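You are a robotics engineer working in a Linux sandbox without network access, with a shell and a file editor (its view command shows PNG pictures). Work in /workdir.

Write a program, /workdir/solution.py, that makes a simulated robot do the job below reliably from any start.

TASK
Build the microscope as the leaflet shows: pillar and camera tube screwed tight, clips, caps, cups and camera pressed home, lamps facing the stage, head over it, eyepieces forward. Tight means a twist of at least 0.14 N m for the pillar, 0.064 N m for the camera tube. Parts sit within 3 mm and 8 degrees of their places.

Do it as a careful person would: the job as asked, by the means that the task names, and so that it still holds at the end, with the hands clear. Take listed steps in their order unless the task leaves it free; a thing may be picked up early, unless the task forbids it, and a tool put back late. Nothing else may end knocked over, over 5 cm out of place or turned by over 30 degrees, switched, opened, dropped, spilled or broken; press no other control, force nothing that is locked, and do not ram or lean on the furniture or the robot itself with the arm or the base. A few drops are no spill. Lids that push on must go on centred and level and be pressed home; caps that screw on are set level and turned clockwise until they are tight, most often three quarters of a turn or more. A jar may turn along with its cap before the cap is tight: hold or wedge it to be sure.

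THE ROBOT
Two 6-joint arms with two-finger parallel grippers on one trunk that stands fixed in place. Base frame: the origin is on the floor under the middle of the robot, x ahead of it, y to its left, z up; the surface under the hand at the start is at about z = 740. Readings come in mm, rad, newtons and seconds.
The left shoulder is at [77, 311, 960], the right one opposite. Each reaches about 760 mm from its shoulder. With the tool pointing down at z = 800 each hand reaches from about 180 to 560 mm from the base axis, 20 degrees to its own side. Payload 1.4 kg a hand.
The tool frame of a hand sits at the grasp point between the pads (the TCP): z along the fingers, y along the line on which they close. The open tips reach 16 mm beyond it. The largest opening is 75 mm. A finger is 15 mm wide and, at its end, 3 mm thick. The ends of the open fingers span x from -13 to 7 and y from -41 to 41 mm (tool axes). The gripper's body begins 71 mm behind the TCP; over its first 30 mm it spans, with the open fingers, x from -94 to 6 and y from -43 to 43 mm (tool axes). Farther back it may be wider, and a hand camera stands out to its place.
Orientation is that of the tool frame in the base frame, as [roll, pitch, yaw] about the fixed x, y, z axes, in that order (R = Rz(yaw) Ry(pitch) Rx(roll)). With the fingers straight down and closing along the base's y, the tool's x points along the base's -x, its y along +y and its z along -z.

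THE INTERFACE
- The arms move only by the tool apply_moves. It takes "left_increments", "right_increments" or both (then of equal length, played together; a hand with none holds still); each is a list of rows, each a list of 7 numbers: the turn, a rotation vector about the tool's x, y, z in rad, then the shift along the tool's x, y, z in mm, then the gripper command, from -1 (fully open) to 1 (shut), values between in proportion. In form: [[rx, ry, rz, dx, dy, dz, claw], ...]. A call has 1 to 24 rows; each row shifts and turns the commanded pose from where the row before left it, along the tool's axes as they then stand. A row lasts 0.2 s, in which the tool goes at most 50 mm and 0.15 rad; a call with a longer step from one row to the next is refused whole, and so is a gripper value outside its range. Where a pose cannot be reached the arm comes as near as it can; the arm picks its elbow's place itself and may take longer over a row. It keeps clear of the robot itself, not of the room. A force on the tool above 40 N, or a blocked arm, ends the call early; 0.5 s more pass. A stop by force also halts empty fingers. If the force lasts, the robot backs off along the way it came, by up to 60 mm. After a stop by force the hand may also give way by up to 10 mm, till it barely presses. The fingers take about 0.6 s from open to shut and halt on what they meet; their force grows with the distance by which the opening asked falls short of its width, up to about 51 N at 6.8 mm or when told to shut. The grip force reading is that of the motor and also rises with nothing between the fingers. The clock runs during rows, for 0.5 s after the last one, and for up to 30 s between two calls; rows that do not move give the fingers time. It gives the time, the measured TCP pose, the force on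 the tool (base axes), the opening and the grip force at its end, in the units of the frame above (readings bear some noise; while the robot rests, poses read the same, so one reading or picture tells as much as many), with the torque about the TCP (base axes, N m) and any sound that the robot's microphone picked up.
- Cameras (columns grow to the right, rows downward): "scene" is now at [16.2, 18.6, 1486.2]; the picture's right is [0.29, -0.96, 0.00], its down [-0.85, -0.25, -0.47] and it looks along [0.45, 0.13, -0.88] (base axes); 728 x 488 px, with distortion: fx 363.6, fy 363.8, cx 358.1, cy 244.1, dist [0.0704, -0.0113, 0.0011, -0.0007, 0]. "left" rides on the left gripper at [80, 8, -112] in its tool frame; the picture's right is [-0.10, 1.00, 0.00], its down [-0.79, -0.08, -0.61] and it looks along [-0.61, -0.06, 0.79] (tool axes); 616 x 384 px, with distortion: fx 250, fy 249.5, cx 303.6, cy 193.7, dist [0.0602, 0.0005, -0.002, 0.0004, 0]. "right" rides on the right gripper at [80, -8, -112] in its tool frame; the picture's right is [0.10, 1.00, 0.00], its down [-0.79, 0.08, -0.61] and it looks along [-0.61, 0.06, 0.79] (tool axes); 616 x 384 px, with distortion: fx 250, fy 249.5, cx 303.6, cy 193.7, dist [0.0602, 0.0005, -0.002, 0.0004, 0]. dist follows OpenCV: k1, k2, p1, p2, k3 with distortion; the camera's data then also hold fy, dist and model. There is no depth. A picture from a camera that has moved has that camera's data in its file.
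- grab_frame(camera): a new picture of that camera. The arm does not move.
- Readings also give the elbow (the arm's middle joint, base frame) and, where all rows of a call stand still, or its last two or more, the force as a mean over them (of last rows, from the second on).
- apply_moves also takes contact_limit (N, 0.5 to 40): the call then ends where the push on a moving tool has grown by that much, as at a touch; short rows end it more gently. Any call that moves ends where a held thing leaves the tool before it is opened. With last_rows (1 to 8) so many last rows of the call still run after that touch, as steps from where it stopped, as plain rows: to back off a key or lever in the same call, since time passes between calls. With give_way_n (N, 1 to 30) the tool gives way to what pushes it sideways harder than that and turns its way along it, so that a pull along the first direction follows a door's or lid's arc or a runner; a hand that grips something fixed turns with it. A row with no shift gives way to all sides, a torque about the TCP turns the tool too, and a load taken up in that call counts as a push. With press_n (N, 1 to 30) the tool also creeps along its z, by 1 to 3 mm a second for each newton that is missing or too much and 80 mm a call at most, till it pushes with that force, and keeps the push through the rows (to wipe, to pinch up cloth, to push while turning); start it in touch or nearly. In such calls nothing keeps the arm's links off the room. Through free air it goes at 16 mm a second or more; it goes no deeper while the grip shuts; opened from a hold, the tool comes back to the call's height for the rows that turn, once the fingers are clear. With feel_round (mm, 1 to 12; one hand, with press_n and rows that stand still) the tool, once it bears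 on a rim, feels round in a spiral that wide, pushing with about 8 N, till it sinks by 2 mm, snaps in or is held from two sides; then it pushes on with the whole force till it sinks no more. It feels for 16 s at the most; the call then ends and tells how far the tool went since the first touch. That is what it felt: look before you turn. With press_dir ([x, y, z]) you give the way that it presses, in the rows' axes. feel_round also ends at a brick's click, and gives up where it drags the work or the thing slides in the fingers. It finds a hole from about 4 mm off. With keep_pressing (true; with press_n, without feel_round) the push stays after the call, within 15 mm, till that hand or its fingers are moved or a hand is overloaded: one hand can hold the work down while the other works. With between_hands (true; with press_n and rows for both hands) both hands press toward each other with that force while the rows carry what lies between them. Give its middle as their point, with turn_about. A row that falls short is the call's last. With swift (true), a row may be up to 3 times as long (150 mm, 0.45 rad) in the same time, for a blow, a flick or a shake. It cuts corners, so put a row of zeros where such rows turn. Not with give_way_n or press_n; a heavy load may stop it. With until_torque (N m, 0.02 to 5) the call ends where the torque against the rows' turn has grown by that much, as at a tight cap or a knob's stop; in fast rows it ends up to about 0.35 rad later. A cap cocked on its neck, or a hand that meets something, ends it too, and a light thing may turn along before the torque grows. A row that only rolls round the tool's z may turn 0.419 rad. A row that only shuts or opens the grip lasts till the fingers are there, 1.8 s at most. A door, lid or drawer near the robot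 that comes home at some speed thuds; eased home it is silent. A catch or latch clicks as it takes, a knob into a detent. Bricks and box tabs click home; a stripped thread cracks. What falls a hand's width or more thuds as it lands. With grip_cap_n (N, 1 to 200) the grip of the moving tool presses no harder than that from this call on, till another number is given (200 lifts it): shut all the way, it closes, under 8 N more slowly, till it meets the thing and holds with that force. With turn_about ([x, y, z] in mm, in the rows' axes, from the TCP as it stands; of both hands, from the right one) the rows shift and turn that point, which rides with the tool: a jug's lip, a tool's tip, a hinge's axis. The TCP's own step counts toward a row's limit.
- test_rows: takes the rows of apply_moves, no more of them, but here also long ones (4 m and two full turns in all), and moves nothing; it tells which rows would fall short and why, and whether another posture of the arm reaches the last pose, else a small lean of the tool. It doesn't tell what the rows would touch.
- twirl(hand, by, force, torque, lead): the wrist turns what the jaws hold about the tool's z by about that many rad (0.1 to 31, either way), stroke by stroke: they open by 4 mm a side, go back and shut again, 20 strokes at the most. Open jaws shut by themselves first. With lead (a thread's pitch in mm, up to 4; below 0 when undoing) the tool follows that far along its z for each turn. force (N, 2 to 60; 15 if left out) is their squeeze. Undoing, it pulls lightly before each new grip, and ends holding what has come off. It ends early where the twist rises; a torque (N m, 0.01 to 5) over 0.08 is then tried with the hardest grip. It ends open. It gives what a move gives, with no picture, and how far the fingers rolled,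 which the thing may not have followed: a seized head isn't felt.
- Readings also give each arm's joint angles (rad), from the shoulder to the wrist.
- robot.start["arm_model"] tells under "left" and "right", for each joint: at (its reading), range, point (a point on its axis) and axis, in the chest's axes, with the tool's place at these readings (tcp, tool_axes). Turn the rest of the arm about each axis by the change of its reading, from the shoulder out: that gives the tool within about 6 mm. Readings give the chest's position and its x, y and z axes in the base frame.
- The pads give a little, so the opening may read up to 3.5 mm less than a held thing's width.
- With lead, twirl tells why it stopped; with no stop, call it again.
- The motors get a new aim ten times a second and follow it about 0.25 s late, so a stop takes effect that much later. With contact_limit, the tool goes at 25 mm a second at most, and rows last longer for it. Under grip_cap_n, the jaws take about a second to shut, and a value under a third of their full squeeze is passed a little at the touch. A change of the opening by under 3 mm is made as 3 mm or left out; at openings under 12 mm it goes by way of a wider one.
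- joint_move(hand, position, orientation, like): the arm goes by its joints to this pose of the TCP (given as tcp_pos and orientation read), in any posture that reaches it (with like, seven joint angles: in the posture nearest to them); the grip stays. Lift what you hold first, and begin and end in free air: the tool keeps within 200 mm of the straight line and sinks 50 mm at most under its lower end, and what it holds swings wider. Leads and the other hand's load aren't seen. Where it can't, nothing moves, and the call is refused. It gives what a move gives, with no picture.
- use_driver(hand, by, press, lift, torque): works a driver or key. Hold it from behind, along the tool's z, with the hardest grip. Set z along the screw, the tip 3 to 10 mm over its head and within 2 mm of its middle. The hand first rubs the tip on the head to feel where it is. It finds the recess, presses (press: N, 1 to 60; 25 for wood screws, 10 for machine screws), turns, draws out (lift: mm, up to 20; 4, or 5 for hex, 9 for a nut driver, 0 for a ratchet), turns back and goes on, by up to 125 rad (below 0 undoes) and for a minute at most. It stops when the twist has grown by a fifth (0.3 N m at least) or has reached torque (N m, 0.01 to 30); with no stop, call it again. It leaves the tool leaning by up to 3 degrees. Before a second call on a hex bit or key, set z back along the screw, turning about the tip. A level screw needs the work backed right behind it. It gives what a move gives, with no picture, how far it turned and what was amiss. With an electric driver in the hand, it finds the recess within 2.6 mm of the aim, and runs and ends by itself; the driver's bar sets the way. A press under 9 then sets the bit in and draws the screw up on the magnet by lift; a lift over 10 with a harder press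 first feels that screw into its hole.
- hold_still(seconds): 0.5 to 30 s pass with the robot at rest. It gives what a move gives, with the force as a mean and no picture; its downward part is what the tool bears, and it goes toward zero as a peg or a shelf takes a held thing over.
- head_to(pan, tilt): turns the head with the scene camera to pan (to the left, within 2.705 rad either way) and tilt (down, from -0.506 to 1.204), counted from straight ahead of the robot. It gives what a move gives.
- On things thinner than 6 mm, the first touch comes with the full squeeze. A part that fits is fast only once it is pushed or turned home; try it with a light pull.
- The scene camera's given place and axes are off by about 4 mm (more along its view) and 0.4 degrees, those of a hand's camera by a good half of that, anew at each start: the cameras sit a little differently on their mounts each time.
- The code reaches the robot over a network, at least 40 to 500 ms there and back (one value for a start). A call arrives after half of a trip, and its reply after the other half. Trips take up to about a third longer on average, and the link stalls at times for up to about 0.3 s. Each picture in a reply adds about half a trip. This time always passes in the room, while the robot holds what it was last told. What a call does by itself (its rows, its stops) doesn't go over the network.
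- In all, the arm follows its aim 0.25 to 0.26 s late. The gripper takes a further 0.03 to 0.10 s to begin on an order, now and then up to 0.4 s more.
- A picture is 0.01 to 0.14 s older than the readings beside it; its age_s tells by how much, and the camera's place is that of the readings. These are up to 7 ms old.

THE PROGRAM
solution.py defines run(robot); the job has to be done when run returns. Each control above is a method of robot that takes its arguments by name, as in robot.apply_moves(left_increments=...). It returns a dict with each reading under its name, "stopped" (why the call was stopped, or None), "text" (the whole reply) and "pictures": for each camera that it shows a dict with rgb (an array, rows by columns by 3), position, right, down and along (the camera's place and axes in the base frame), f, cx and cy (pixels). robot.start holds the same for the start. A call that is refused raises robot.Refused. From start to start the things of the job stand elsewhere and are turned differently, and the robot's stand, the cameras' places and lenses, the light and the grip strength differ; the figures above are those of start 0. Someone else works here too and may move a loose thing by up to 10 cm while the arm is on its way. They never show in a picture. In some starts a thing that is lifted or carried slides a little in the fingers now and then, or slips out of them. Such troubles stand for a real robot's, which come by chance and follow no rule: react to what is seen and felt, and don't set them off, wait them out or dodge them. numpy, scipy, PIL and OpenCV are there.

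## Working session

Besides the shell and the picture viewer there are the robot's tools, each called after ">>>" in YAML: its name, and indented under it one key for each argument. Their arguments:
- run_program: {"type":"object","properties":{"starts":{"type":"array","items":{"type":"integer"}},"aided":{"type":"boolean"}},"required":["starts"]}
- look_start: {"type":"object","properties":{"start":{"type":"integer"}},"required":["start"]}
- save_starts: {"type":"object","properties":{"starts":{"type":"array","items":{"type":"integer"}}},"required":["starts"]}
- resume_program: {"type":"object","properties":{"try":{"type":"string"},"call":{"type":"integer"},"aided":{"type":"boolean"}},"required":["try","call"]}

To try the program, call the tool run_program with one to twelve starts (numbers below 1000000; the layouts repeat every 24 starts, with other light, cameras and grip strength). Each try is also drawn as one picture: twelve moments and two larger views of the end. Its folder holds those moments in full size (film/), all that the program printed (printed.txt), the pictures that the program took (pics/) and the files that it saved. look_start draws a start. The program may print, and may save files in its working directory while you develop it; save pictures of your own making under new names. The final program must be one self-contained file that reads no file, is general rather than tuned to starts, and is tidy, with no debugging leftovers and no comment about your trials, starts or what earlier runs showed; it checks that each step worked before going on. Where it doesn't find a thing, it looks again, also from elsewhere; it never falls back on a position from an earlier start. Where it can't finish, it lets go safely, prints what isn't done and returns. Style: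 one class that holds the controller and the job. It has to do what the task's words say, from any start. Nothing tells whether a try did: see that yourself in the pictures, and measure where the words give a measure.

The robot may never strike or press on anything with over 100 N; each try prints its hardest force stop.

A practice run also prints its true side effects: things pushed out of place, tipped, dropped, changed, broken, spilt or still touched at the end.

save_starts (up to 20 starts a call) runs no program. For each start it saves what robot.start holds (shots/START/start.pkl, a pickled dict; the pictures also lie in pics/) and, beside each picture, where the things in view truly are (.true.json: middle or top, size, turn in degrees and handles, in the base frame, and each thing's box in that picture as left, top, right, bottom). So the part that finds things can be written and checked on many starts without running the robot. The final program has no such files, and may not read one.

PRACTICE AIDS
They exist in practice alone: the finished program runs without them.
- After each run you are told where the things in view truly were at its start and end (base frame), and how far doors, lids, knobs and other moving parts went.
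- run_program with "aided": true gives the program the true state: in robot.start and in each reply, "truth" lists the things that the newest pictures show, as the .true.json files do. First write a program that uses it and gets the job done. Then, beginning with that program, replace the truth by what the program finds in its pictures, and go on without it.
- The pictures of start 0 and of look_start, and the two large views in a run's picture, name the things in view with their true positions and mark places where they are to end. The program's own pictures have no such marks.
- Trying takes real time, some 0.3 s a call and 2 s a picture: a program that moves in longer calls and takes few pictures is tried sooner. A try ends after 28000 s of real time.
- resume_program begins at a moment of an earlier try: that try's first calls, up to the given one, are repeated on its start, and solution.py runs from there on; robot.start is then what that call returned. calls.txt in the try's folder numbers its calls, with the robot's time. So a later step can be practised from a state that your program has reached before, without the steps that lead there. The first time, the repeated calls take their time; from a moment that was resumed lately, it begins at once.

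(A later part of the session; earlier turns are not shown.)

```bash
cd /workdir; cat src/f_belief.py; cat src/g_grips.py
```

```text
# ---------------------------------------------------------------- what is known of the arms and the things

OFFSET, FLEX, LASH, PLAY, FOOT, MOUNT = (slice(i, i + 6) for i in range(0, 36, 6))
PLAY_SPREAD = np.array([0.8, 0.9, 1.2, 2, 2, 2]) * 1e-3
ARM_ERRORS = np.concatenate([np.zeros(6), [0, 0.8, 0.3, 7.4, 9, 0], [-1.5, -0.5, -0.1, -0.5, 0, -1], np.zeros(18)]) * 1e-3
ARM_SPREAD = np.concatenate([[0.02, 0.02, 0.02, 0.05, 0.03, 0.04], [0, 0.001, 0.002, 0.005, 0.007, 0], np.full(6, 0.001),
                             PLAY_SPREAD, [14, 10, 8, 0.004, 0.006, 0.004], [1.8, 1.8, 2.5, 0.004, 0.004, 0.004]])
SCENE_SPREAD = np.array([4, 4, 7, 0.008, 0.008, 0.008])
FIRST = {"left": 0, "right": 36, "scene": 72, "things": 78}
KIT = ["leaflet", "base", "wide tray", "small tray", "head", "arm", "pillar", "sleeve", "camera", "plate", "filter",
       "tube", "eyepiece", "eyepiece", "cup", "cup", "cap", "lamp", "lamp", "clip", "clip"]
NOWHERE = frame([-1e4, 0, -1e4])


def both(axes):
    return np.kron(np.eye(2), axes[:3, :3])


def doubt(shift, turn):
    """The covariance of a step with these deviations in mm and degrees, one number or three for each."""
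    return np.diag(np.concatenate([np.broadcast_to(shift, 3), np.broadcast_to(turn, 3) * DEG]) ** 2)


class Thing:
    """A part or a fixture. Its pose counts from its holder: the room (None), a hand's name or another thing."""

    def __init__(self, kind):
        self.kind, self.shape, self.pose, self.holder = kind, SHAPES[kind], NOWHERE, None
        self.seat, self.pinched, self.clues, self.sure, self.turns = None, None, [], False, 0.0

    @property
    def lost(self):
        return self.holder is None and self.pose[2, 3] < 0


class Belief:
    """One Kalman filter over the errors of the arms and the cameras and the poses of all things."""

    def __init__(self):
        self.things, self.errors = [Thing(kind) for kind in KIT], np.concatenate([ARM_ERRORS, ARM_ERRORS, np.zeros(6)])
        self.covariance = np.diag(np.concatenate([ARM_SPREAD, ARM_SPREAD, SCENE_SPREAD, np.zeros(6 * len(KIT))]) ** 2)
        self.read, self.width, self.mounts, self.greens, self.mat, self.floor = {}, {}, {}, {}, None, TABLE
        self.failed = []
        self.way, self.push = ({hand: np.zeros(6) for hand in SIDE} for _ in range(2))

    def span(self, owner, part=slice(0, 6)):
        first = FIRST[owner] if isinstance(owner, str) else FIRST["things"] + 6 * self.things.index(owner)
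        return slice(first + part.start, first + part.stop)

    def take_reading(self, hand, joints, width):
        """An arm's play changes as it moves, so what was learnt of it fades."""
        kept = math.exp(-np.linalg.norm(joints - self.read.get(hand, joints)) / 0.35)
        span = self.span(hand, PLAY)
        self.errors[span] *= kept
        self.covariance[span] *= kept
        self.covariance[:, span] *= kept
        self.covariance[span, span] += (1 - kept ** 2) * np.diag(PLAY_SPREAD ** 2)
        self.way[hand] = np.clip(self.way[hand] + (joints - self.read.get(hand, joints)) / 0.0015, -1, 1)
        self.read[hand], self.width[hand] = joints, width

    def distrust(self, name, share=1 / 3):
        """Allows that a camera stands off its known place; a hand's only for as long as its arm stays near this posture."""
        span, spread_ = (self.span(name, PLAY), ARM_SPREAD[OFFSET]) if name in SIDE else (self.span(name), SCENE_SPREAD)
        self.covariance[span, span] += np.diag(share * spread_) ** 2

    def arms(self):
        return {hand: (self.read[hand], self.width[hand], self.way[hand], self.push[hand]) for hand in SIDE}

    def recall(self, arms):
        """Takes the arms to be as they were at another time."""
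        for hand, (read, width, way, push) in arms.items():
            self.take_reading(hand, read, width)
            self.way[hand], self.push[hand] = way, push

    def state(self):
        return self.errors.copy(), self.covariance.copy(), [thing.pose for thing in self.things], self.arms()

    def restore(self, state):
        self.recall(state[3])
        self.errors, self.covariance = state[0].copy(), state[1].copy()
        for thing, pose in zip(self.things, state[2]):
            thing.pose = pose

    def of(self, *kinds):
        return [thing for thing in self.things if thing.kind in kinds]

    def held(self, hand):
        return next((thing for thing in self.things if thing.holder == hand), None)

    def torques(self, hand, read):
        """What weighs on an arm's joints: itself, its load and the push that it gives."""
        return burden(hand, read, *self.load(hand)) - self.push[hand]

    def load(self, hand):
        """The weight that a hand carries and where it acts, in the tool's frame."""
        part = self.held(hand)
        return (WEIGHTS.get(part.kind, 0), apply(part.pose, part.shape.centre)) if part else ()

    def bend(self, hand, read):
        """What has to be added to an arm's readings to get its true joint angles."""
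        offset, flex, lash, play = (self.errors[self.span(hand, part)] for part in (OFFSET, FLEX, LASH, PLAY))
        return offset + flex * self.torques(hand, read) + lash * self.way[hand] + play

    def posture(self, hand):
        return self.read[hand] + self.bend(hand, self.read[hand])

    def foot(self, hand):
        """Takes an arm's nominal frame to the room's."""
        return nudged(frame(shoulder(hand)), self.errors[self.span(hand, FOOT)]) @ frame(-shoulder(hand))

    def locate(self, owner):
        """The pose of a hand's tool or of a thing, and its step for a step of each of the filter's unknowns."""
        slopes = np.zeros((6, len(self.covariance)))
        if owner is None:
            return np.eye(4), slopes
        if isinstance(owner, str):
            joints, foot = self.posture(owner), self.foot(owner)
            pose, moves = foot @ forward(owner, joints), both(foot) @ jacobian(owner, joints)
            slopes[:, self.span(owner, OFFSET)] = slopes[:, self.span(owner, PLAY)] = moves
            slopes[:, self.span(owner, FLEX)] = moves * self.torques(owner, self.read[owner])
            slopes[:, self.span(owner, LASH)] = moves * self.way[owner]
            slopes[:, self.span(owner, FOOT)] = lever(pose[:3, 3] - shoulder(owner))
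            return pose, slopes
        holder, slopes = self.locate(owner.holder)
        pose = holder @ owner.pose
        slopes = lever(pose[:3, 3] - holder[:3, 3]) @ slopes
        slopes[:, self.span(owner)] += both(pose)
        return pose, slopes

    def pose(self, owner):
        if owner is None:
            return np.eye(4)
        if isinstance(owner, str):
            return self.foot(owner) @ forward(owner, self.posture(owner))
        return self.pose(owner.holder) @ owner.pose

    def camera(self, name, picture):
        if name == "scene":
            pose, slopes, span = picture.read, np.zeros((6, len(self.covariance))), self.span(name)
        else:
            tool, slopes = self.locate(name)
            mount = self.mounts.setdefault(name, inverse(forward(name, self.read[name])) @ picture.read)
            pose, span = tool @ mount, self.span(name, MOUNT)
            slopes = lever(pose[:3, 3] - tool[:3, 3]) @ slopes
        slopes[:, span] += both(pose)
        return pose @ nudged(np.eye(4), self.errors[span]), slopes

    def place(self, thing, pose, covariance=np.zeros((6, 6))):
        """Sets a thing down in the room; the covariance is that of a step of its middle, in the room's axes."""
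        thing.holder = None
        self.pin(thing, pose, 0)
        self.loosen(thing, covariance)

    def loosen(self, thing, covariance, step=np.zeros(6)):
        """Allows that a thing has moved against its holder; counted as a step of its middle in the room's axes."""
        own = lever(-thing.shape.middle) @ both(self.pose(thing)).T
        self.covariance[self.span(thing), self.span(thing)] += own @ covariance @ own.T
        thing.pose = thing.pose @ nudged(np.eye(4), own @ step)

    def in_grip(self, part, shift, turn):
        """The covariance of a step of a held part's middle, for deviations at the pinched point in the tool's axes."""
        moves = lever(self.pose(part)[:3, :3] @ (part.shape.middle - part.pinched)) @ both(self.pose(part.holder))
        return moves @ doubt(shift, turn) @ moves.T

    def pin(self, thing, pose, covariance):
        """Sets a thing's pose against its holder afresh; the covariance is that of a step in its own frame."""
        span, thing.pose = self.span(thing), pose
        self.covariance[span] = self.covariance[:, span] = 0
        self.covariance[span, span] = covariance

    def hand_over(self, thing, holder):
        """From now on a thing rides with another holder."""
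        (pose, slopes), (base, base_slopes), span = self.locate(thing), self.locate(holder), self.span(thing)
        change = np.eye(len(self.covariance))
        change[span] = both(pose).T @ (slopes - lever(pose[:3, 3] - base[:3, 3]) @ base_slopes)
        self.covariance = change @ self.covariance @ change.T
        thing.holder, thing.pose = holder, inverse(base) @ pose

    def update(self, slopes, information, gradient, floor):
        """Takes in evidence on the step that slopes stand for, which is never better than floor."""
        shared = self.covariance @ slopes.T
        gain = shared @ np.linalg.inv(np.eye(len(slopes)) + information @ (slopes @ shared + floor))
        change = gain @ gradient
        self.covariance -= gain @ information @ shared.T
        self.covariance = (self.covariance + self.covariance.T) / 2
        self.errors += change[:FIRST["things"]]
        for thing in self.things:
            thing.pose = thing.pose @ nudged(np.eye(4), change[self.span(thing)])

    def constrain(self, slopes, wanted, deviation):
        """Takes in that the steps which slopes stand for have these values."""
        information = np.diag(1 / np.broadcast_to(deviation, len(slopes)) ** 2)
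        self.update(slopes, information, information @ wanted, 0)

    def between(self, thing, other, point):
        """The slopes of a thing's step against another thing or a hand, taken at a point of the room."""
        (a, slopes), (b, other_slopes) = self.locate(thing), self.locate(other)
        return lever(point - a[:3, 3]) @ slopes - lever(point - b[:3, 3]) @ other_slopes

    def scene(self, *hands):
        """The shapes and poses of all things, then of the four fingers, then of the rest of the robot."""
        fingers, rest = [], [(TRUNK, np.eye(4))]
        for hand in hands or SIDE:
            tool, joints = self.pose(hand), apply(self.foot(hand), skeleton(hand, self.posture(hand))[1])
            fingers += [(FINGERS[way], tool @ frame(way * self.width[hand] / 2 * Y)) for way in (1, -1)]
            rest += [(link, frame(a, rot(swing(Z, b - a)))) for link, a, b in zip(LINKS, joints[1:], joints[2:])]
            rest.append((GRIPPER, tool))
        return [(thing.shape, self.pose(thing)) for thing in self.things] + fingers + rest

    def observe(self, name, picture, thing, least=0.42, extra=None):
        """Fits a thing, or with thing = 0 or 1 a finger of the camera's hand, and learns from it if it fits.

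        Gives the share of its edges that were found, or None if it is out of sight. With extra, the thing may have
        moved by a step of that covariance, and nothing is learnt: the share comes with their number and the step."""
        scene, (camera, camera_slopes) = self.scene(), self.camera(name, picture)
        if isinstance(thing, Thing):
            index, (pose, slopes) = self.things.index(thing), self.locate(thing)
        else:
            index, (tool, slopes) = len(self.things) + 2 * list(SIDE).index(name) + thing, self.locate(name)
            pose = scene[index][1]
            slopes = lever(pose[:3, 3] - tool[:3, 3]) @ slopes
        shape = scene[index][0]
        slopes = slopes - lever(pose[:3, 3] - camera[:3, 3]) @ camera_slopes
        sight = apply(pose, shape.middle) - camera[:3, 3]
        blur = 0.2 + 0.12 * np.linalg.norm(sight) / picture.lens[0, 0]
        floor = doubt(blur, blur / shape.radius / DEG)
        floor[:3, :3] += np.outer(sight, sight) * (blur / shape.radius) ** 2
        to_origin = lever(-pose[:3, :3] @ shape.middle)
        floor = to_origin @ floor @ to_origin.T
        prior = slopes @ self.covariance @ slopes.T + floor + (0 if extra is None else to_origin @ extra @ to_origin.T)
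        fit = align(picture, camera, scene, index, prior)
        if fit is None:
            return None
        step, information, gradient, share, count = fit
        if extra is not None:
            return share, count, lever(pose[:3, :3] @ shape.middle) @ step
        if step @ np.linalg.solve(prior, step) > 40:
            return 0.0
        if share > least:
            self.update(slopes, information, gradient, floor)
        return share


# ---------------------------------------------------------------- how the parts are held, and where they go

ROUND = {"filter", "plate", "pillar", "sleeve", "cap", "tube", "eyepiece", "cup"}
SWIVELS = {"clip", "lamp", "arm", "head"}
STEP = 7.5 * DEG
TIP, PAD = [(2.2, 14), (5, 13.7)], [(2, 11), (0, 5), (-4, 0)]


def around(point, width, cost, depths, count=1, axis=Z):
    """Handles across a round piece, in so many directions; the point may be given by its height on the part's axis."""
    point = np.array(point) if np.ndim(point) else point * Z
    return [(point, rot(2 * math.pi * i / count * axis) @ cross(axis, X), width, cost, depths) for i in range(count)]


def across(point, closing, width, cost, depths=PAD):
    return [(np.array(point), way * closing, width, cost, depths) for way in (1, -1)]


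HANDLES = {
    "filter": around(1.5, 40, 0, None),
    "plate": around(2.5, 60, 0, None),
    "clip": around(9.5, 10.8, 0, TIP, 24) + around(11.7, 10.8, 0.1, TIP, 24) + across((0, -13, 3), Z, 1, 1, TIP)
    + across((0, -28, 3), Z, 1, 1.2, TIP),
    "lamp": around(13.5, 14.6, 0, TIP, 24) + around(8.5, 14.6, 0, [(2.2, 15)], 24)
    + across((0, -26.6, 52.6), rot(32 * DEG * X) @ Z, 17, 1.5, TIP) + around(35, 4.8, 1.2, TIP, 24),
    "pillar": around(70, 22, 0.2, PAD[1:]) + around(100, 22, 0, PAD[1:]) + around(130, 22, 0.1, PAD[1:]),
    "sleeve": around(45, 32, 0, PAD[1:]) + around(58, 32, 0.1, PAD[:2]),
    "arm": around(34, 44.4, 0.2, PAD, 24) + around(22, 44.4, 0.2, PAD[1:], 24) + across((0, -39.4, 28), X, 64, 0.3)
    + [h for a in range(-90, 91, 45) for h in across(rot(a * DEG * Z) @ [0, -30.6, 10] - 105.5 * Y, rot(a * DEG * Z) @ Y, 7.2, 3, PAD[:1])],
    "cap": around(7.5, 26, 0, TIP + PAD[:1]) + around(10, 26, 0.5, TIP),
    "head": [h for y, z, cost in ((-9, 44, 0), (-3, 46, 0.2), (7, 47, 0.7), (18, 48, 1.5), (4, 37, 0.5)) for h in across((0, y, z), X, 56, cost)]
    + around(17, 58.8, 0.3, PAD[:2], 24) + around(-11, 50, 5, PAD[:2], 24)
    + [h for x in (-1, 1) for h in across((37 * x, -38.5, 42), Y, 36, 2) + across((37 * x, -40, 43.2), Z, 26.5, 2)
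       + around([28 * x, -56.4, 82.7] - 12 * TUBE_AXIS, 30, 7, PAD[:2], 12, TUBE_AXIS)],
    "tube": around(17, 30, 0, PAD) + around(25, 30, 0.1, PAD[:2]) + around(9, 30, 0.5, PAD[:1]),
    "camera": around(22, 38, 0, PAD) + around(29, 38, 0.1, TIP + PAD[:2]),
    "eyepiece": around(13, 29, 0, PAD) + around(18, 29, 0.3, TIP),
    "cup": around(8, 32.9, 0, TIP + PAD[:1]) + around(9.5, 32.9, 2, [(2.2, 19)]) + around(8.5, 32.9, 4, [(2.2, 23)]),
}
TOPS = {"plate": (5, 22), "filter": (3, 12), "clip": (14.2, 0), "cap": (16, 8), "camera": (36, 18), "cup": (13.5, 26)}


class Grips:
    """The ways to pinch one kind of part: the tool's pose in the part's frame, the pinched point, width and cost,
    and by how much the fingers open beyond that width to come at it."""

    def __init__(self, kind):
        found, shape = [], SHAPES[kind]
        for point, closing, width, cost, depths in HANDLES[kind]:
            for tilt in np.arange(-24, 24) * STEP:
                down = rot(tilt * closing) @ unit(cross(closing, cross(closing, Z if abs(closing[2]) < 0.99 else X)))
                axes = np.column_stack([cross(closing, down), closing, down])
                for x, z in depths or self.flush(axes, point[2]):
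                    found.append((frame(point - axes @ [x, 0, z], axes), point, width, cost + 0.02 * max(z - 5, 0)))
        tools, points, widths, costs = (np.array(column, float) for column in zip(*found))
        kept = self.room(shape, tools, widths) > -0.3
        tools, points, widths, costs, spares = tools[kept], points[kept], widths[kept], costs[kept], np.array([7, 10, 14])
        room = np.array([np.minimum(*(self.room(shape, tools @ frame(-back * Z), np.minimum(widths + spare, 75)) for back in (0, 12)))
                         for spare in spares])
        room = np.minimum(np.minimum.accumulate(np.where(room < spares[:, None] / 2 - 0.6, room, 4)), 3.5)
        risk = np.where(room > 0.3, 3 / (np.abs(room) + 0.5) - 0.75, np.inf) + 0.06 * (14 - spares[:, None])
        kept = np.isfinite(risk.min(0))
        self.tools, self.points, self.widths = tools[kept], points[kept], widths[kept]
        self.costs, self.spares = (costs + risk.min(0))[kept], spares[risk.argmin(0)][kept]
        self.weak = ((self.points - self.tools[:, :3, 3]) * self.tools[:, :3, 2]).sum(1) > 17

    @staticmethod
    def room(shape, tools, widths):
        """The least gap between a shape and the gripper at each of these poses and openings."""
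        inside = spread(tools, BALLS[:, :3] + widths[:, None, None] * BALLS[:, 4:] * Y)
        gaps = np.array([shape.distance(points) for points in inside.swapaxes(0, 1)]).T
        return (gaps - BALLS[:, 3] - 4.3 * (BALLS[:, 2] < -60)).min(1)

    @staticmethod
    def flush(axes, height):
        """The point of the pads that takes a disc so that the fingers end level with its underside."""
        if axes[2, 2] > -0.6:
            return []
        corner = min([(7.5, 0, 16.2), (2.2, 0, 16.2), (-3, 0, 16.2)], key=lambda c: axes[2] @ c + 1e-3 * abs(c[0] - 2))
        return [(corner + (height - 0.8) * axes[2])[::2]]

    @classmethod
    @functools.cache
    def of(cls, kind):
        return cls(kind)


def about_z(pose, angles):
    return pose @ frames(np.zeros(3), spin(2, angles))


def twins(kind, pose):
    """The poses that a part may be taken to have when it has this one, as far as they are of use for a grip."""
    if kind not in ROUND:
        return about_z(pose, np.arange(4 if kind == "camera" else 1) * math.pi / 2)
    if abs(pose[2, 2]) > 0.7:
        return about_z(pose, np.arange(24) * 2 * STEP)
    return about_z(pose, math.atan2(pose[2, 1], pose[2, 0]) + np.array([0, math.pi]))


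class Seat:
    """Where a part goes on another and how it is made fast.

    It slides in by entry, of which it goes free under a light push; it finds its way in from catch off, may then
    lean by so many degrees, and is let go at drop above its place."""

    def __init__(self, kind, on, place, entry, free, catch, lean, fit=None, axes=None, drop=0.0):
        self.kind, self.on, self.pose, self.fit = kind, on, frame(place, axes), fit
        self.entry, self.free, self.catch, self.lean, self.drop = entry, free, catch, lean, drop
        self.parent, self.part, self.fast = None, None, False


def leaflet_steps():
    """The seats in the leaflet's order. Each names the kind of part that bears it."""
    lean, aim = spin(0, 30 * DEG), math.atan2(64, 52)
    return [
        [Seat("filter", "base", (0, -30, DECK - 6.5), 6.5, 1.2, 1, 0.3, drop=2.2)],
        [Seat("plate", "base", (0, -30, DECK - 3.5), 3.5, 0.8, 1, 0.3, drop=2.7)],
        [Seat("clip", "base", (x, 10, DECK), 8.3, 4.8, 1, 1.5, "press") for x in (-22, 22)],
        [Seat("lamp", "base", (way * 64, 22, DECK), 11, 5, 1.2, 3, None, spin(2, -way * aim)) for way in (-1, 1)],
        [Seat("pillar", "base", (0, 75, 30), 10.5, 4, 1.2, 0.3, "screw")],
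        [Seat("sleeve", "pillar", (0, 0, 0), 158, 5, 3, 0.5)],
        [Seat("arm", "pillar", (0, 0, 70), 88, 5, 3, 1.2)],
        [Seat("cap", "pillar", (0, 0, 150.8), 7.2, 3, 1.2, 1, "press")],
        [Seat("head", "arm", (0, -105.5, 17.5), 33, 7, 3.5, 0.7)],
        [Seat("tube", "head", (0, 8, 61), 6.5, 3, 1.2, 0.5, "screw")],
        [Seat("camera", "tube", (0, 0, 33.1), 6.2, 3, 1.2, 1, "press")],
        [Seat("eyepiece", "head", (x, -56.4, 82.7), 19.5, 5, 1.2, 1.5, None, lean) for x in (-28, 28)],
        [Seat("cup", "eyepiece", (0, 0, 23.3), 4.6, 2, 1.2, 2, "press") for _ in range(2)]]


def resting(kind, up, place=(0, 0), yaw=0.0):
    """The pose of a part that is laid on the table with this direction of its own upward, its middle over a place."""
    shape, axes = SHAPES[kind], spin(2, yaw) @ rot(swing(up, Z) if up[2] > -0.999 else math.pi * X)
    for _ in range(4):
        down, (normals, depths) = -axes[2], shape.hull
        with np.errstate(divide="ignore"):
            face = normals[np.where(normals @ down > 0, depths / (normals @ down), np.inf).argmin()]
        axes = rot(swing(axes @ face, -Z)) @ axes
    return frame([*(place - (axes @ shape.middle)[:2]), TABLE - (shape.cloud @ axes[2]).min()], axes)


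RESTS = {kind: [Z] for kind in HANDLES}
RESTS.update(clip=[X, -X], lamp=[X, -X], tube=[Z, X], eyepiece=[Z, X], camera=[Z, X])
```

```bash
cd /workdir; cat src/k_control.py; cat src/c_parts.py | sed -n 1,60p
```

```text
# ---------------------------------------------------------------- the controller and the job

STIFFNESS = np.array([80, 78, 80, 20, 10, 10.0])
FRICTION = np.array([4.3, 4.3, 4.3, 5.5, 6, 6.5]) * 1e-3
SQUEEZE = {"filter": 12, "plate": 15, "cap": 35, "cup": 28, "eyepiece": 30, "sleeve": 25, "tube": 30}
SCREWS = {"pillar": SimpleNamespace(squeeze=35, press=2, twist=0.21, strokes=1, turns=4, lead=1.5, last=200 * DEG),
          "tube": SimpleNamespace(squeeze=16, press=6, twist=0.15, strokes=2, turns=3, lead=1.0, last=50 * DEG)}
ASKEW = {"clip": 4 * DEG, "lamp": 4 * DEG, "arm": 0.9 * DEG, "head": 2.5 * DEG}


def likeliest(misses, catch):
    """Where best to aim for a seat's mouth, counted from where it is seen, when a part has met its rim at these spots."""
    spots = np.mgrid[-4:4.1:0.25, -4:4.1:0.25].reshape(2, -1).T * catch
    likely = (1 + ((spots / catch) ** 2).sum(1) / 6) ** -3
    for miss in misses:
        likely *= 1 - 0.85 * np.exp(-(np.linalg.norm(spots - miss, axis=1) / catch) ** 4)
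    return spots[(np.exp(-cdist(spots, spots, "sqeuclidean") / (1 + catch ** 2)) @ likely).argmax()]


class Trouble(Exception):
    """A step has not worked."""


class Builder:
    """Builds the microscope."""

    def __init__(self, robot):
        self.robot, self.belief = robot, Belief()
        self.aim = {hand: tool_pose(robot.start, hand) for hand in SIDE}
        self.claw = {hand: -1.0 for hand in SIDE}
        self.drift = {hand: 20 for hand in SIDE}
        self.steps, self.snapped, self.missing = leaflet_steps(), False, []
        self.random, self.setbacks = np.random.default_rng(0), (Trouble, robot.Refused, np.linalg.LinAlgError)
        self.take(robot.start)

    # ------------------------------------------------------------ moving the arms

    def take(self, reply):
        self.reply = reply
        for sound in re.findall("snap|click|pop", "".join(re.findall("^heard.*", reply["text"], re.MULTILINE))):
            self.snapped = sound != "pop"
        for hand in SIDE:
            self.belief.take_reading(hand, joint_angles(reply, hand), reply[hand + "_width"])

    def play(self, hand, aims, **options):
        """Commands one posture after another, counted as the joints read."""
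        rows, last = [], self.aim[hand]
        for aim in forward(hand, np.clip(aims, JOINT_LOW + 0.01, JOINT_HIGH - 0.01)):
            step = difference(aim, last)
            count = int(max(np.linalg.norm(step[:3]) / 48, np.linalg.norm(step[3:]) / 0.14)) + 1
            rows += [nudged(last, step * (i + 1) / count) for i in range(count)]
            last = aim
        for first in range(0, len(rows), 24):
            poses = [self.aim[hand]] + rows[first:first + 24]
            steps = [inverse(a) @ b for a, b in zip(poses, poses[1:])]
            increments = [[*rotvec(step).tolist(), *step[:3, 3].tolist(), self.claw[hand]] for step in steps]
            self.take(self.robot.apply_moves(**{hand + "_increments": increments}, **options))
            self.aim[hand], self.drift[hand] = poses[-1], self.drift[hand] + 1
            if self.reply["stopped"] or "commanded pose" in self.reply["text"] or "out of reach" in self.reply["text"]:
                self.aim[hand], self.belief.push[hand] = tool_pose(self.reply, hand), np.zeros(6)
                self.drift[hand] += 20
                if "left the tool" in self.reply["text"]:
                    self.gripped = np.inf
                raise Trouble(f"the {hand} arm stopped: {self.reply['stopped'] or 'out of reach'}")

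    def lead(self, hand, read):
        """By how much the command has to lead an arm's joints for its load."""
        return (burden(hand, read) - burden(hand, read, *self.belief.load(hand))) / STIFFNESS

    def friction(self, hand, read):
        """By how much friction holds an arm's joints back from their command."""
        return FRICTION + 0.08 * np.abs(self.belief.torques(hand, read)) / STIFFNESS

    def follow(self, hand, path, speed=36):
        """Eases the joints through these readings, with the command ahead by what friction will hold back."""
        start, friction = self.belief.read[hand], self.friction(hand, path[-1])
        path = np.vstack([start, path])
        path = np.vstack([start] + [np.linspace(a, b, 2 + int(np.abs(b - a).max() / 0.1))[1:] for a, b in zip(path, path[1:])])
        tools = forward(hand, path)
        steps = np.array([difference(b, a) for a, b in zip(tools, tools[1:])])
        far = np.maximum(np.linalg.norm(steps[:, :3], axis=1), 330 * np.linalg.norm(steps[:, 3:], axis=1)) + 1e-6
        rows = far.sum() / speed
        count = math.ceil(min(rows + 5, 4 + 6 * rows))
        tick = np.arange(count) + 1.0
        pace = np.minimum(1, np.minimum(tick / 3, ((count + 1 - tick) / 5) ** 1.6))
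        marks, along = np.cumsum(pace) / pace.sum() * far.sum(), np.append(0, np.cumsum(far))
        wanted = np.column_stack([np.interp(marks, along, joint) for joint in path.T])
        lead, end_lead = self.lead(hand, start), self.lead(hand, path[-1])
        lag = backward(hand, self.aim[hand]) - start - lead - self.belief.push[hand] / STIFFNESS
        way, aims = np.clip(lag / friction, -1, 1), []
        for i, (before, row) in enumerate(zip(np.vstack([start, wanted]), wanted)):
            coming = wanted[min(i + 2, count - 1)] - before
            way = np.where(np.abs(coming) > 0.0015, np.clip(way + np.sign(coming), -1, 1), way)
            aims.append(row + lead + (end_lead - lead) * marks[i] / marks[-1] + friction * way)
        self.belief.push[hand] = np.zeros(6)
        self.play(hand, np.array(aims))

    def reading(self, hand, tool):
        """What an arm's joints read when its tool truly has this pose."""
        joints = backward(hand, inverse(self.belief.foot(hand)) @ tool)
        return joints - self.belief.bend(hand, joints - self.belief.bend(hand, joints))

    def load(self, hand):
        part = self.belief.held(hand)
        return part and (part.shape, part.pose)

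    def heavy(self, hand):
        return self.belief.load(hand)[:1] > (0.35,)

    def room(self, hand, width=None):
        """The least gap that an arm leaves as it stands, with its fingers as they are or at this opening."""
        belief = self.belief
        return min(Space(belief, hand).clearance(belief.posture(hand), belief.width[hand] if width is None else width, self.load(hand)))

    def route(self, hand, posture):
        belief = self.belief
        return Space(belief, hand).route(belief.posture(hand), posture, belief.width[hand], self.load(hand))

    def anchor(self, hand):
        """Commands the present pose outright now and then, since a long chain of increments drifts."""
        aim = self.aim[hand]
        if self.drift[hand] > 12 and self.room(hand) > 8:
            with contextlib.suppress(self.robot.Refused):
                self.take(self.robot.joint_move(hand=hand, position=aim[:3, 3].tolist(), like=list(self.reply[hand + "_joint angles"]),
                                                orientation=Rotation.from_matrix(aim[:3, :3]).as_euler("xyz").tolist()))
                self.drift[hand] = 0

    def travel(self, hand, posture):
        """Goes to a posture by a way that is free."""
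        route = self.route(hand, posture)
        if route is None and self.room(hand) < 20:
            self.back_off(hand, 50)
            route = self.route(hand, posture)
        if route is None:
            raise Trouble(f"the {hand} arm finds no free way")
        self.anchor(hand)
        speed = 18 if self.heavy(hand) else 28 if self.load(hand) else 36
        self.follow(hand, [joints - self.belief.bend(hand, joints) for joints in route], speed)
        self.anchor(hand)

    def go(self, hand, tool):
        self.travel(hand, Space(self.belief, hand).postures(tool))

    def slide(self, hand, tool, speed=8):
        """Takes the tool to a pose along a straight line."""
        start = self.belief.pose(hand)
        step = difference(tool, start)
        shares = np.linspace(0, 1, 2 + int(np.linalg.norm(step[:3]) / 15))[1:]
        path = np.array([self.reading(hand, nudged(start, share * step)) for share in shares])
        if slack(path).min() < -0.02:
            raise Trouble(f"the {hand} arm cannot reach")
        self.follow(hand, path, speed)

    def withdraw(self, hand, *steps):
        """Shifts the tool by the first of these steps, or of their halves, that leaves most room, as far as the arm reaches."""
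        belief, space = self.belief, Space(self.belief, hand)
        tools = np.array([[shifted(belief.pose(hand), share * scale * step) for share in (0.25, 0.5, 1)]
                          for scale in (1, 0.5) for step in steps])
        reads = np.clip(space.postures(tools) - space.bend, JOINT_LOW + 0.02, JOINT_HIGH - 0.02)
        room = np.minimum(*space.clearance(reads + space.bend, belief.width[hand], self.load(hand)))
        astray = np.linalg.norm((space.tools(reads + space.bend) - tools)[..., :3, 3], axis=-1).max(1)
        merit = np.minimum(room.min(1), 0) + 0.05 * np.minimum(room[:, -1], 10) - 0.4 * np.arange(len(tools)) - 0.5 * astray
        self.follow(hand, reads[merit.argmax()], 12)

    def back_off(self, hand, far):
        back = -self.belief.pose(hand)[:3, 2]
        self.withdraw(hand, far * back, far * unit(Z + back), far * Z)

    def relax(self, hand):
        """Takes back all of an arm's push."""
        read = self.belief.read[hand]
        self.belief.push[hand] = np.zeros(6)
        self.play(hand, np.linspace(backward(hand, self.aim[hand]), read + self.lead(hand, read), 4)[1:])

    def settle(self, hand, tool, point=None, loose=None, tolerance=0.8):
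        """Brings a point that rides with the tool to where it is at this pose, less exactly along the loose direction.

        The last millimetres are left to the wrist, and to the joints that friction lets go on the way they went."""
        point, weigh = tool[:3, 3] if point is None else point, np.eye(6) * [1, 1, 1, 55, 55, 55]
        if loose is not None:
            weigh[:3, :3] -= 0.8 * np.outer(loose, loose)
        for _ in range(9 if loose is None else 14):
            read, friction = self.belief.read[hand], self.friction(hand, self.belief.read[hand])
            steps = both(self.belief.foot(hand)) @ lever(point - tool[:3, 3]) @ jacobian(hand, self.belief.posture(hand))
            moves, miss = weigh @ steps, weigh @ lever(point - tool[:3, 3]) @ difference(tool, self.belief.pose(hand))
            if np.linalg.norm(miss[:3]) < tolerance and np.linalg.norm(miss[3:]) < 1.1 * tolerance:
                break
            aim = backward(hand, self.aim[hand])
            lag = aim - read - self.lead(hand, read)
            if np.linalg.norm(steps[:3] @ (lag - np.clip(lag, -1.3 * friction, 1.3 * friction))) > 12 + 5 * self.heavy(hand):
                self.note("STRAINED", (lag * 1e3).round().tolist())
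                self.relax(hand)
                break
            miss *= min(1, 9 / np.linalg.norm(miss[:3]))
            way = np.clip(lag / friction, -1, 1)
            jump = np.linalg.norm(moves, axis=0) * friction * 0.2
            choices = []
            for free in (np.array([*arm, 1, 1, 1], bool) for arm in np.ndindex(2, 2, 2)):
                turn = np.zeros(6)
                turn[free] = np.linalg.lstsq(moves[:, free], miss, rcond=None)[0]
                risk = (jump * free * np.where(turn * way > 0, 0.7, 1.5))
                choices.append((np.sum((moves @ turn - miss) ** 2) + risk @ risk, turn))
            turn = min(choices, key=lambda choice: choice[0])[1]
            turn *= np.abs(turn) * np.linalg.norm(moves, axis=0) > 0.25
            back = friction * (np.sign(turn) * np.maximum(0.6 - way * np.sign(turn), 0) - 0.8 * way * (turn == 0))
            self.play(hand, aim + np.outer([0.6, 1, 1, 1], back) + np.outer([0.1, 0.45, 0.75, 0.9], turn))
        return lever(point - tool[:3, 3]) @ difference(tool, self.belief.pose(hand))

    def fall(self, hand, point):
        """The step of a point that rides with the tool when the shoulder alone lowers it by a radian."""
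        return self.belief.foot(hand)[:3, :3] @ jacobian(hand, self.belief.posture(hand), apply(inverse(self.belief.foot(hand)), point))[:3, 1]

    def dip(self, hand, point, axis, depth):
        """Moves a point that rides with the tool against an axis by the shoulder alone, which makes for a sure path.

        Friction holds the other joints. If the point meets something, it bears on it with a few newtons."""
        read, aim = self.belief.read[hand], backward(hand, self.aim[hand])
        inside, rest, way = apply(inverse(self.belief.pose(hand)), point), read + self.lead(hand, read), np.sign(depth)
        end = rest[1] + way * self.friction(hand, read)[1] - depth / (self.fall(hand, point) @ axis)
        aims = np.tile((aim + rest) / 2, (4, 1))
        for extra in (0, 0.005, 0.010, 0.016):
            aims[:, 1] = np.linspace(backward(hand, self.aim[hand])[1], end + way * extra, 5)[1:]
            self.play(hand, aims)
            if way * ((point - apply(self.belief.pose(hand), inside)) @ axis - depth) > -0.6:
                break

    def bear(self, hand, path, point, forces, **options):
        """Runs through tool poses while a point that rides with the tool pushes with these forces, one for each."""
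        belief = self.belief
        inside, aims, last, way = apply(inverse(belief.pose(hand)), point), [], belief.read[hand], np.zeros(6)
        belief.push[hand] = np.zeros(6)
        for tool, force in zip(path, np.broadcast_to(forces, (len(path), 3))):
            read = self.reading(hand, tool)
            push = jacobian(hand, read, apply(forward(hand, read), inside))[:3].T @ force * 1e-3
            way = np.where(np.abs(read - last) > 0.002, np.sign(read - last), way) * bool(aims)
            way[1] = way[1] or 0.8 * np.clip(push[1] / 0.5, -1, 1)
            give = 1 / STIFFNESS + belief.errors[belief.span(hand, FLEX)]
            aims.append(read + self.lead(hand, read) + push * give + way * self.friction(hand, read))
            last = read
        belief.push[hand] = push
        self.play(hand, np.array(aims), **options)

    def twist(self, hand, pose):
        """The torque in N m that a tool gives about the z axis of a pose."""
        arm = (self.belief.pose(hand)[:3, 3] - pose[:3, 3]) * 1e-3
        return -(self.reply[hand + "_wrist_torque"] + cross(arm, self.reply[hand + "_wrist_force"])) @ pose[:3, 2]

    def open(self, hand, width):
        self.claw[hand] = 1 - 2 * min(width, 75) / 75
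        if abs(self.belief.width[hand] - min(width, 75)) > 1.5:
            self.play(hand, np.tile(backward(hand, self.aim[hand]), (3, 1)))

    def narrow(self, hand, width):
        """Closes empty fingers as far as this opening, once they have nothing between them."""
        if width < self.belief.width[hand]:
            for _ in range(3):
                if min(self.room(hand, opening) for opening in np.linspace(width, self.belief.width[hand], 6)) < 4:
                    self.back_off(hand, 35)
            self.open(hand, width)

    def shut(self, hand, force):
        self.claw[hand] = 1.0
        self.play(hand, np.tile(backward(hand, self.aim[hand]), (3, 1)), grip_cap_n=force)
        return self.belief.width[hand]

    def park(self, hand):
        if np.abs(self.belief.read[hand] - PARK).max() > 0.2:
            self.travel(hand, PARK)

# ---------------------------------------------------------------- the kit

DECK = 22.0
TUBE_AXIS = np.array([0, -math.sin(30 * DEG), math.cos(30 * DEG)])


def ring(inner, outer, height, material, at=(0, 0, 0)):
    return lathe([(r, z, material) for r, z in ((inner, 0), (outer, 0), (outer, height), (inner, height), (inner, 0))], at)


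def socket(x, y, mouth, bore):
    section = [(0, 0), (mouth, 0), (mouth, DECK), (bore, DECK - 2), (bore, DECK - 10), (0, DECK - 10)]
    return lathe([(r, z, BLACK) for r, z in section], (x, y, 0))


def post(x, y, radius, bore, height):
    return lathe([(0, 0, TRAY), (radius, 0, TRAY), (radius, height, TRAY), (bore, height, TRAY), (bore, 6, TRAY),
                  (0, 6, TRAY)], (x, y, 0))


SOCKETS = [(x, 10, 4.4, 2.2) for x in (-22, 22)] + [(x, 22, 6.4, 4.2) for x in (-64, 64)]
GOOSENECK = [(0, 0, 24.5), (0, -0.3, 45.6), (0, -6, 56.7), (0, -20.7, 61.1)]
SHAPES = {
    "base": Shape(
        block((-85, -110, 0), (85, 110, DECK), WHITE), *(socket(*s) for s in SOCKETS),
        lathe([(0, 0, WHITE), (30.3, 0, WHITE), (30.3, DECK, BLACK), (30.2, DECK - 3.5, BLACK), (20.1, DECK - 3.5, WHITE),
               (20.1, DECK - 6.5, WHITE), (13.8, DECK - 6.5, CREAM), (0, DECK - 6.5, CREAM)], (0, -30, 0)),
        lathe([(0, DECK, WHITE), (18, DECK, WHITE), (18, 30, WHITE), (4.2, 30, METAL), (4.2, 40.5, METAL), (0, 40.5, METAL)],
              (0, 75, 0)),
        bores=[s[:3] for s in SOCKETS] + [(0, -30, 30.2)]),
    "filter": Shape(rod((0, 0, 0), (0, 0, 3), 20, BLUE)),
    "plate": Shape(rod((0, 0, 0), (0, 0, 5), 30, BLACK)),
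    "clip": Shape(
        lathe([(r, z, METAL) for r, z in ((0, -8.3), (0.8, -8.3), (1.6, -6.4), (1.6, 0), (5.25, 0), (5.25, 13.2), (4.2, 14.2),
                                          (0, 14.2))]),
        block((-3.6, -38.5, 2.3), (3.6, -4.5, 3.6), METAL), spacing=1.5),
    "lamp": Shape(
        lathe([(0, -11, METAL), (3, -11, METAL), (4, -9.5, METAL), (4, 0, BLACK), (7.3, 0, BLACK), (7.3, 20.5, BLACK),
               (5.2, 24.5, BLACK), (0, 24.5, BLACK)]),
        *(rod(a, b, 2.4, METAL) for a, b in zip(GOOSENECK, GOOSENECK[1:])),
        lathe([(0, 0, BLACK), (4.8, 0, BLACK), (8.5, 6.4, BLACK), (8.5, 20.5, BLACK), (7.3, 20.5, CREAM), (0, 20.5, CREAM)],
              (0, -15.2, 59.7), (0, -math.cos(32 * DEG), -math.sin(32 * DEG))), spacing=2),
    "pillar": Shape(lathe([(r, z, METAL) for r, z in ((0, 13), (4.3, 13), (4.3, 0), (11, 0), (11, 148.8), (9, 150.8),
                                                      (7.2, 150.8), (7.2, 158), (0, 158))])),
    "sleeve": Shape(ring(11.5, 16, 70, BLACK)),
    "arm": Shape(
        ring(11.8, 22.2, 46, WHITE), ring(27, 34.2, 17.5, WHITE, (0, -105.5, 0)),
        block((-17, -58.5, 0), (17, -14, 46), WHITE, 1), block((-15, -76.5, 0), (15, -56, 17.6), WHITE, 1),
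        *(lathe([(0, 17, BLACK), (14.35, 17, BLACK), (14.35, 31, BLACK), (13.3, 32, BLACK), (0, 32, BLACK)],
                (0, -39.4, 26.7), way * X) for way in (1, -1))),
    "cap": Shape(lathe([(r, z, BLACK) for r, z in ((0, 8), (7.3, 8), (7.3, 0), (13, 0), (13, 12.2), (11.1, 16), (0, 16))]),
                 spacing=2),
    "head": Shape(
        lathe([(0, -33, BLACK), (20.5, -33, BLACK), (25, -23, BLACK), (25, 0, WHITE), (32, 0, WHITE), (32, 6, WHITE),
               (29.4, 11, BLACK), (29.4, 23, WHITE), (29.4, 27.4, WHITE), (0, 27.4, WHITE)]),
        block((-28, -26, 27.4), (28, 32, 61), WHITE, 3), block((-45, -56.5, 30), (45, -20.5, 56.5), WHITE, 3),
        lathe([(0, 61, METAL), (10, 61, METAL), (10, 67.5, METAL), (7.2, 67.5, BLACK), (0, 67.5, BLACK)], (0, 8, 0)),
        *(lathe([(r, z, BLACK) for r, z in ((0, -42), (15, -42), (15, 0), (12, 0), (12, -21), (0, -21))],
                (x, -56.4, 82.7), TUBE_AXIS) for x in (-28, 28))),
    "tube": Shape(lathe([(0, 10, BLACK), (10, 10, METAL), (10, 0, METAL), (15, 0, METAL), (15, 13.4, BLACK),
```

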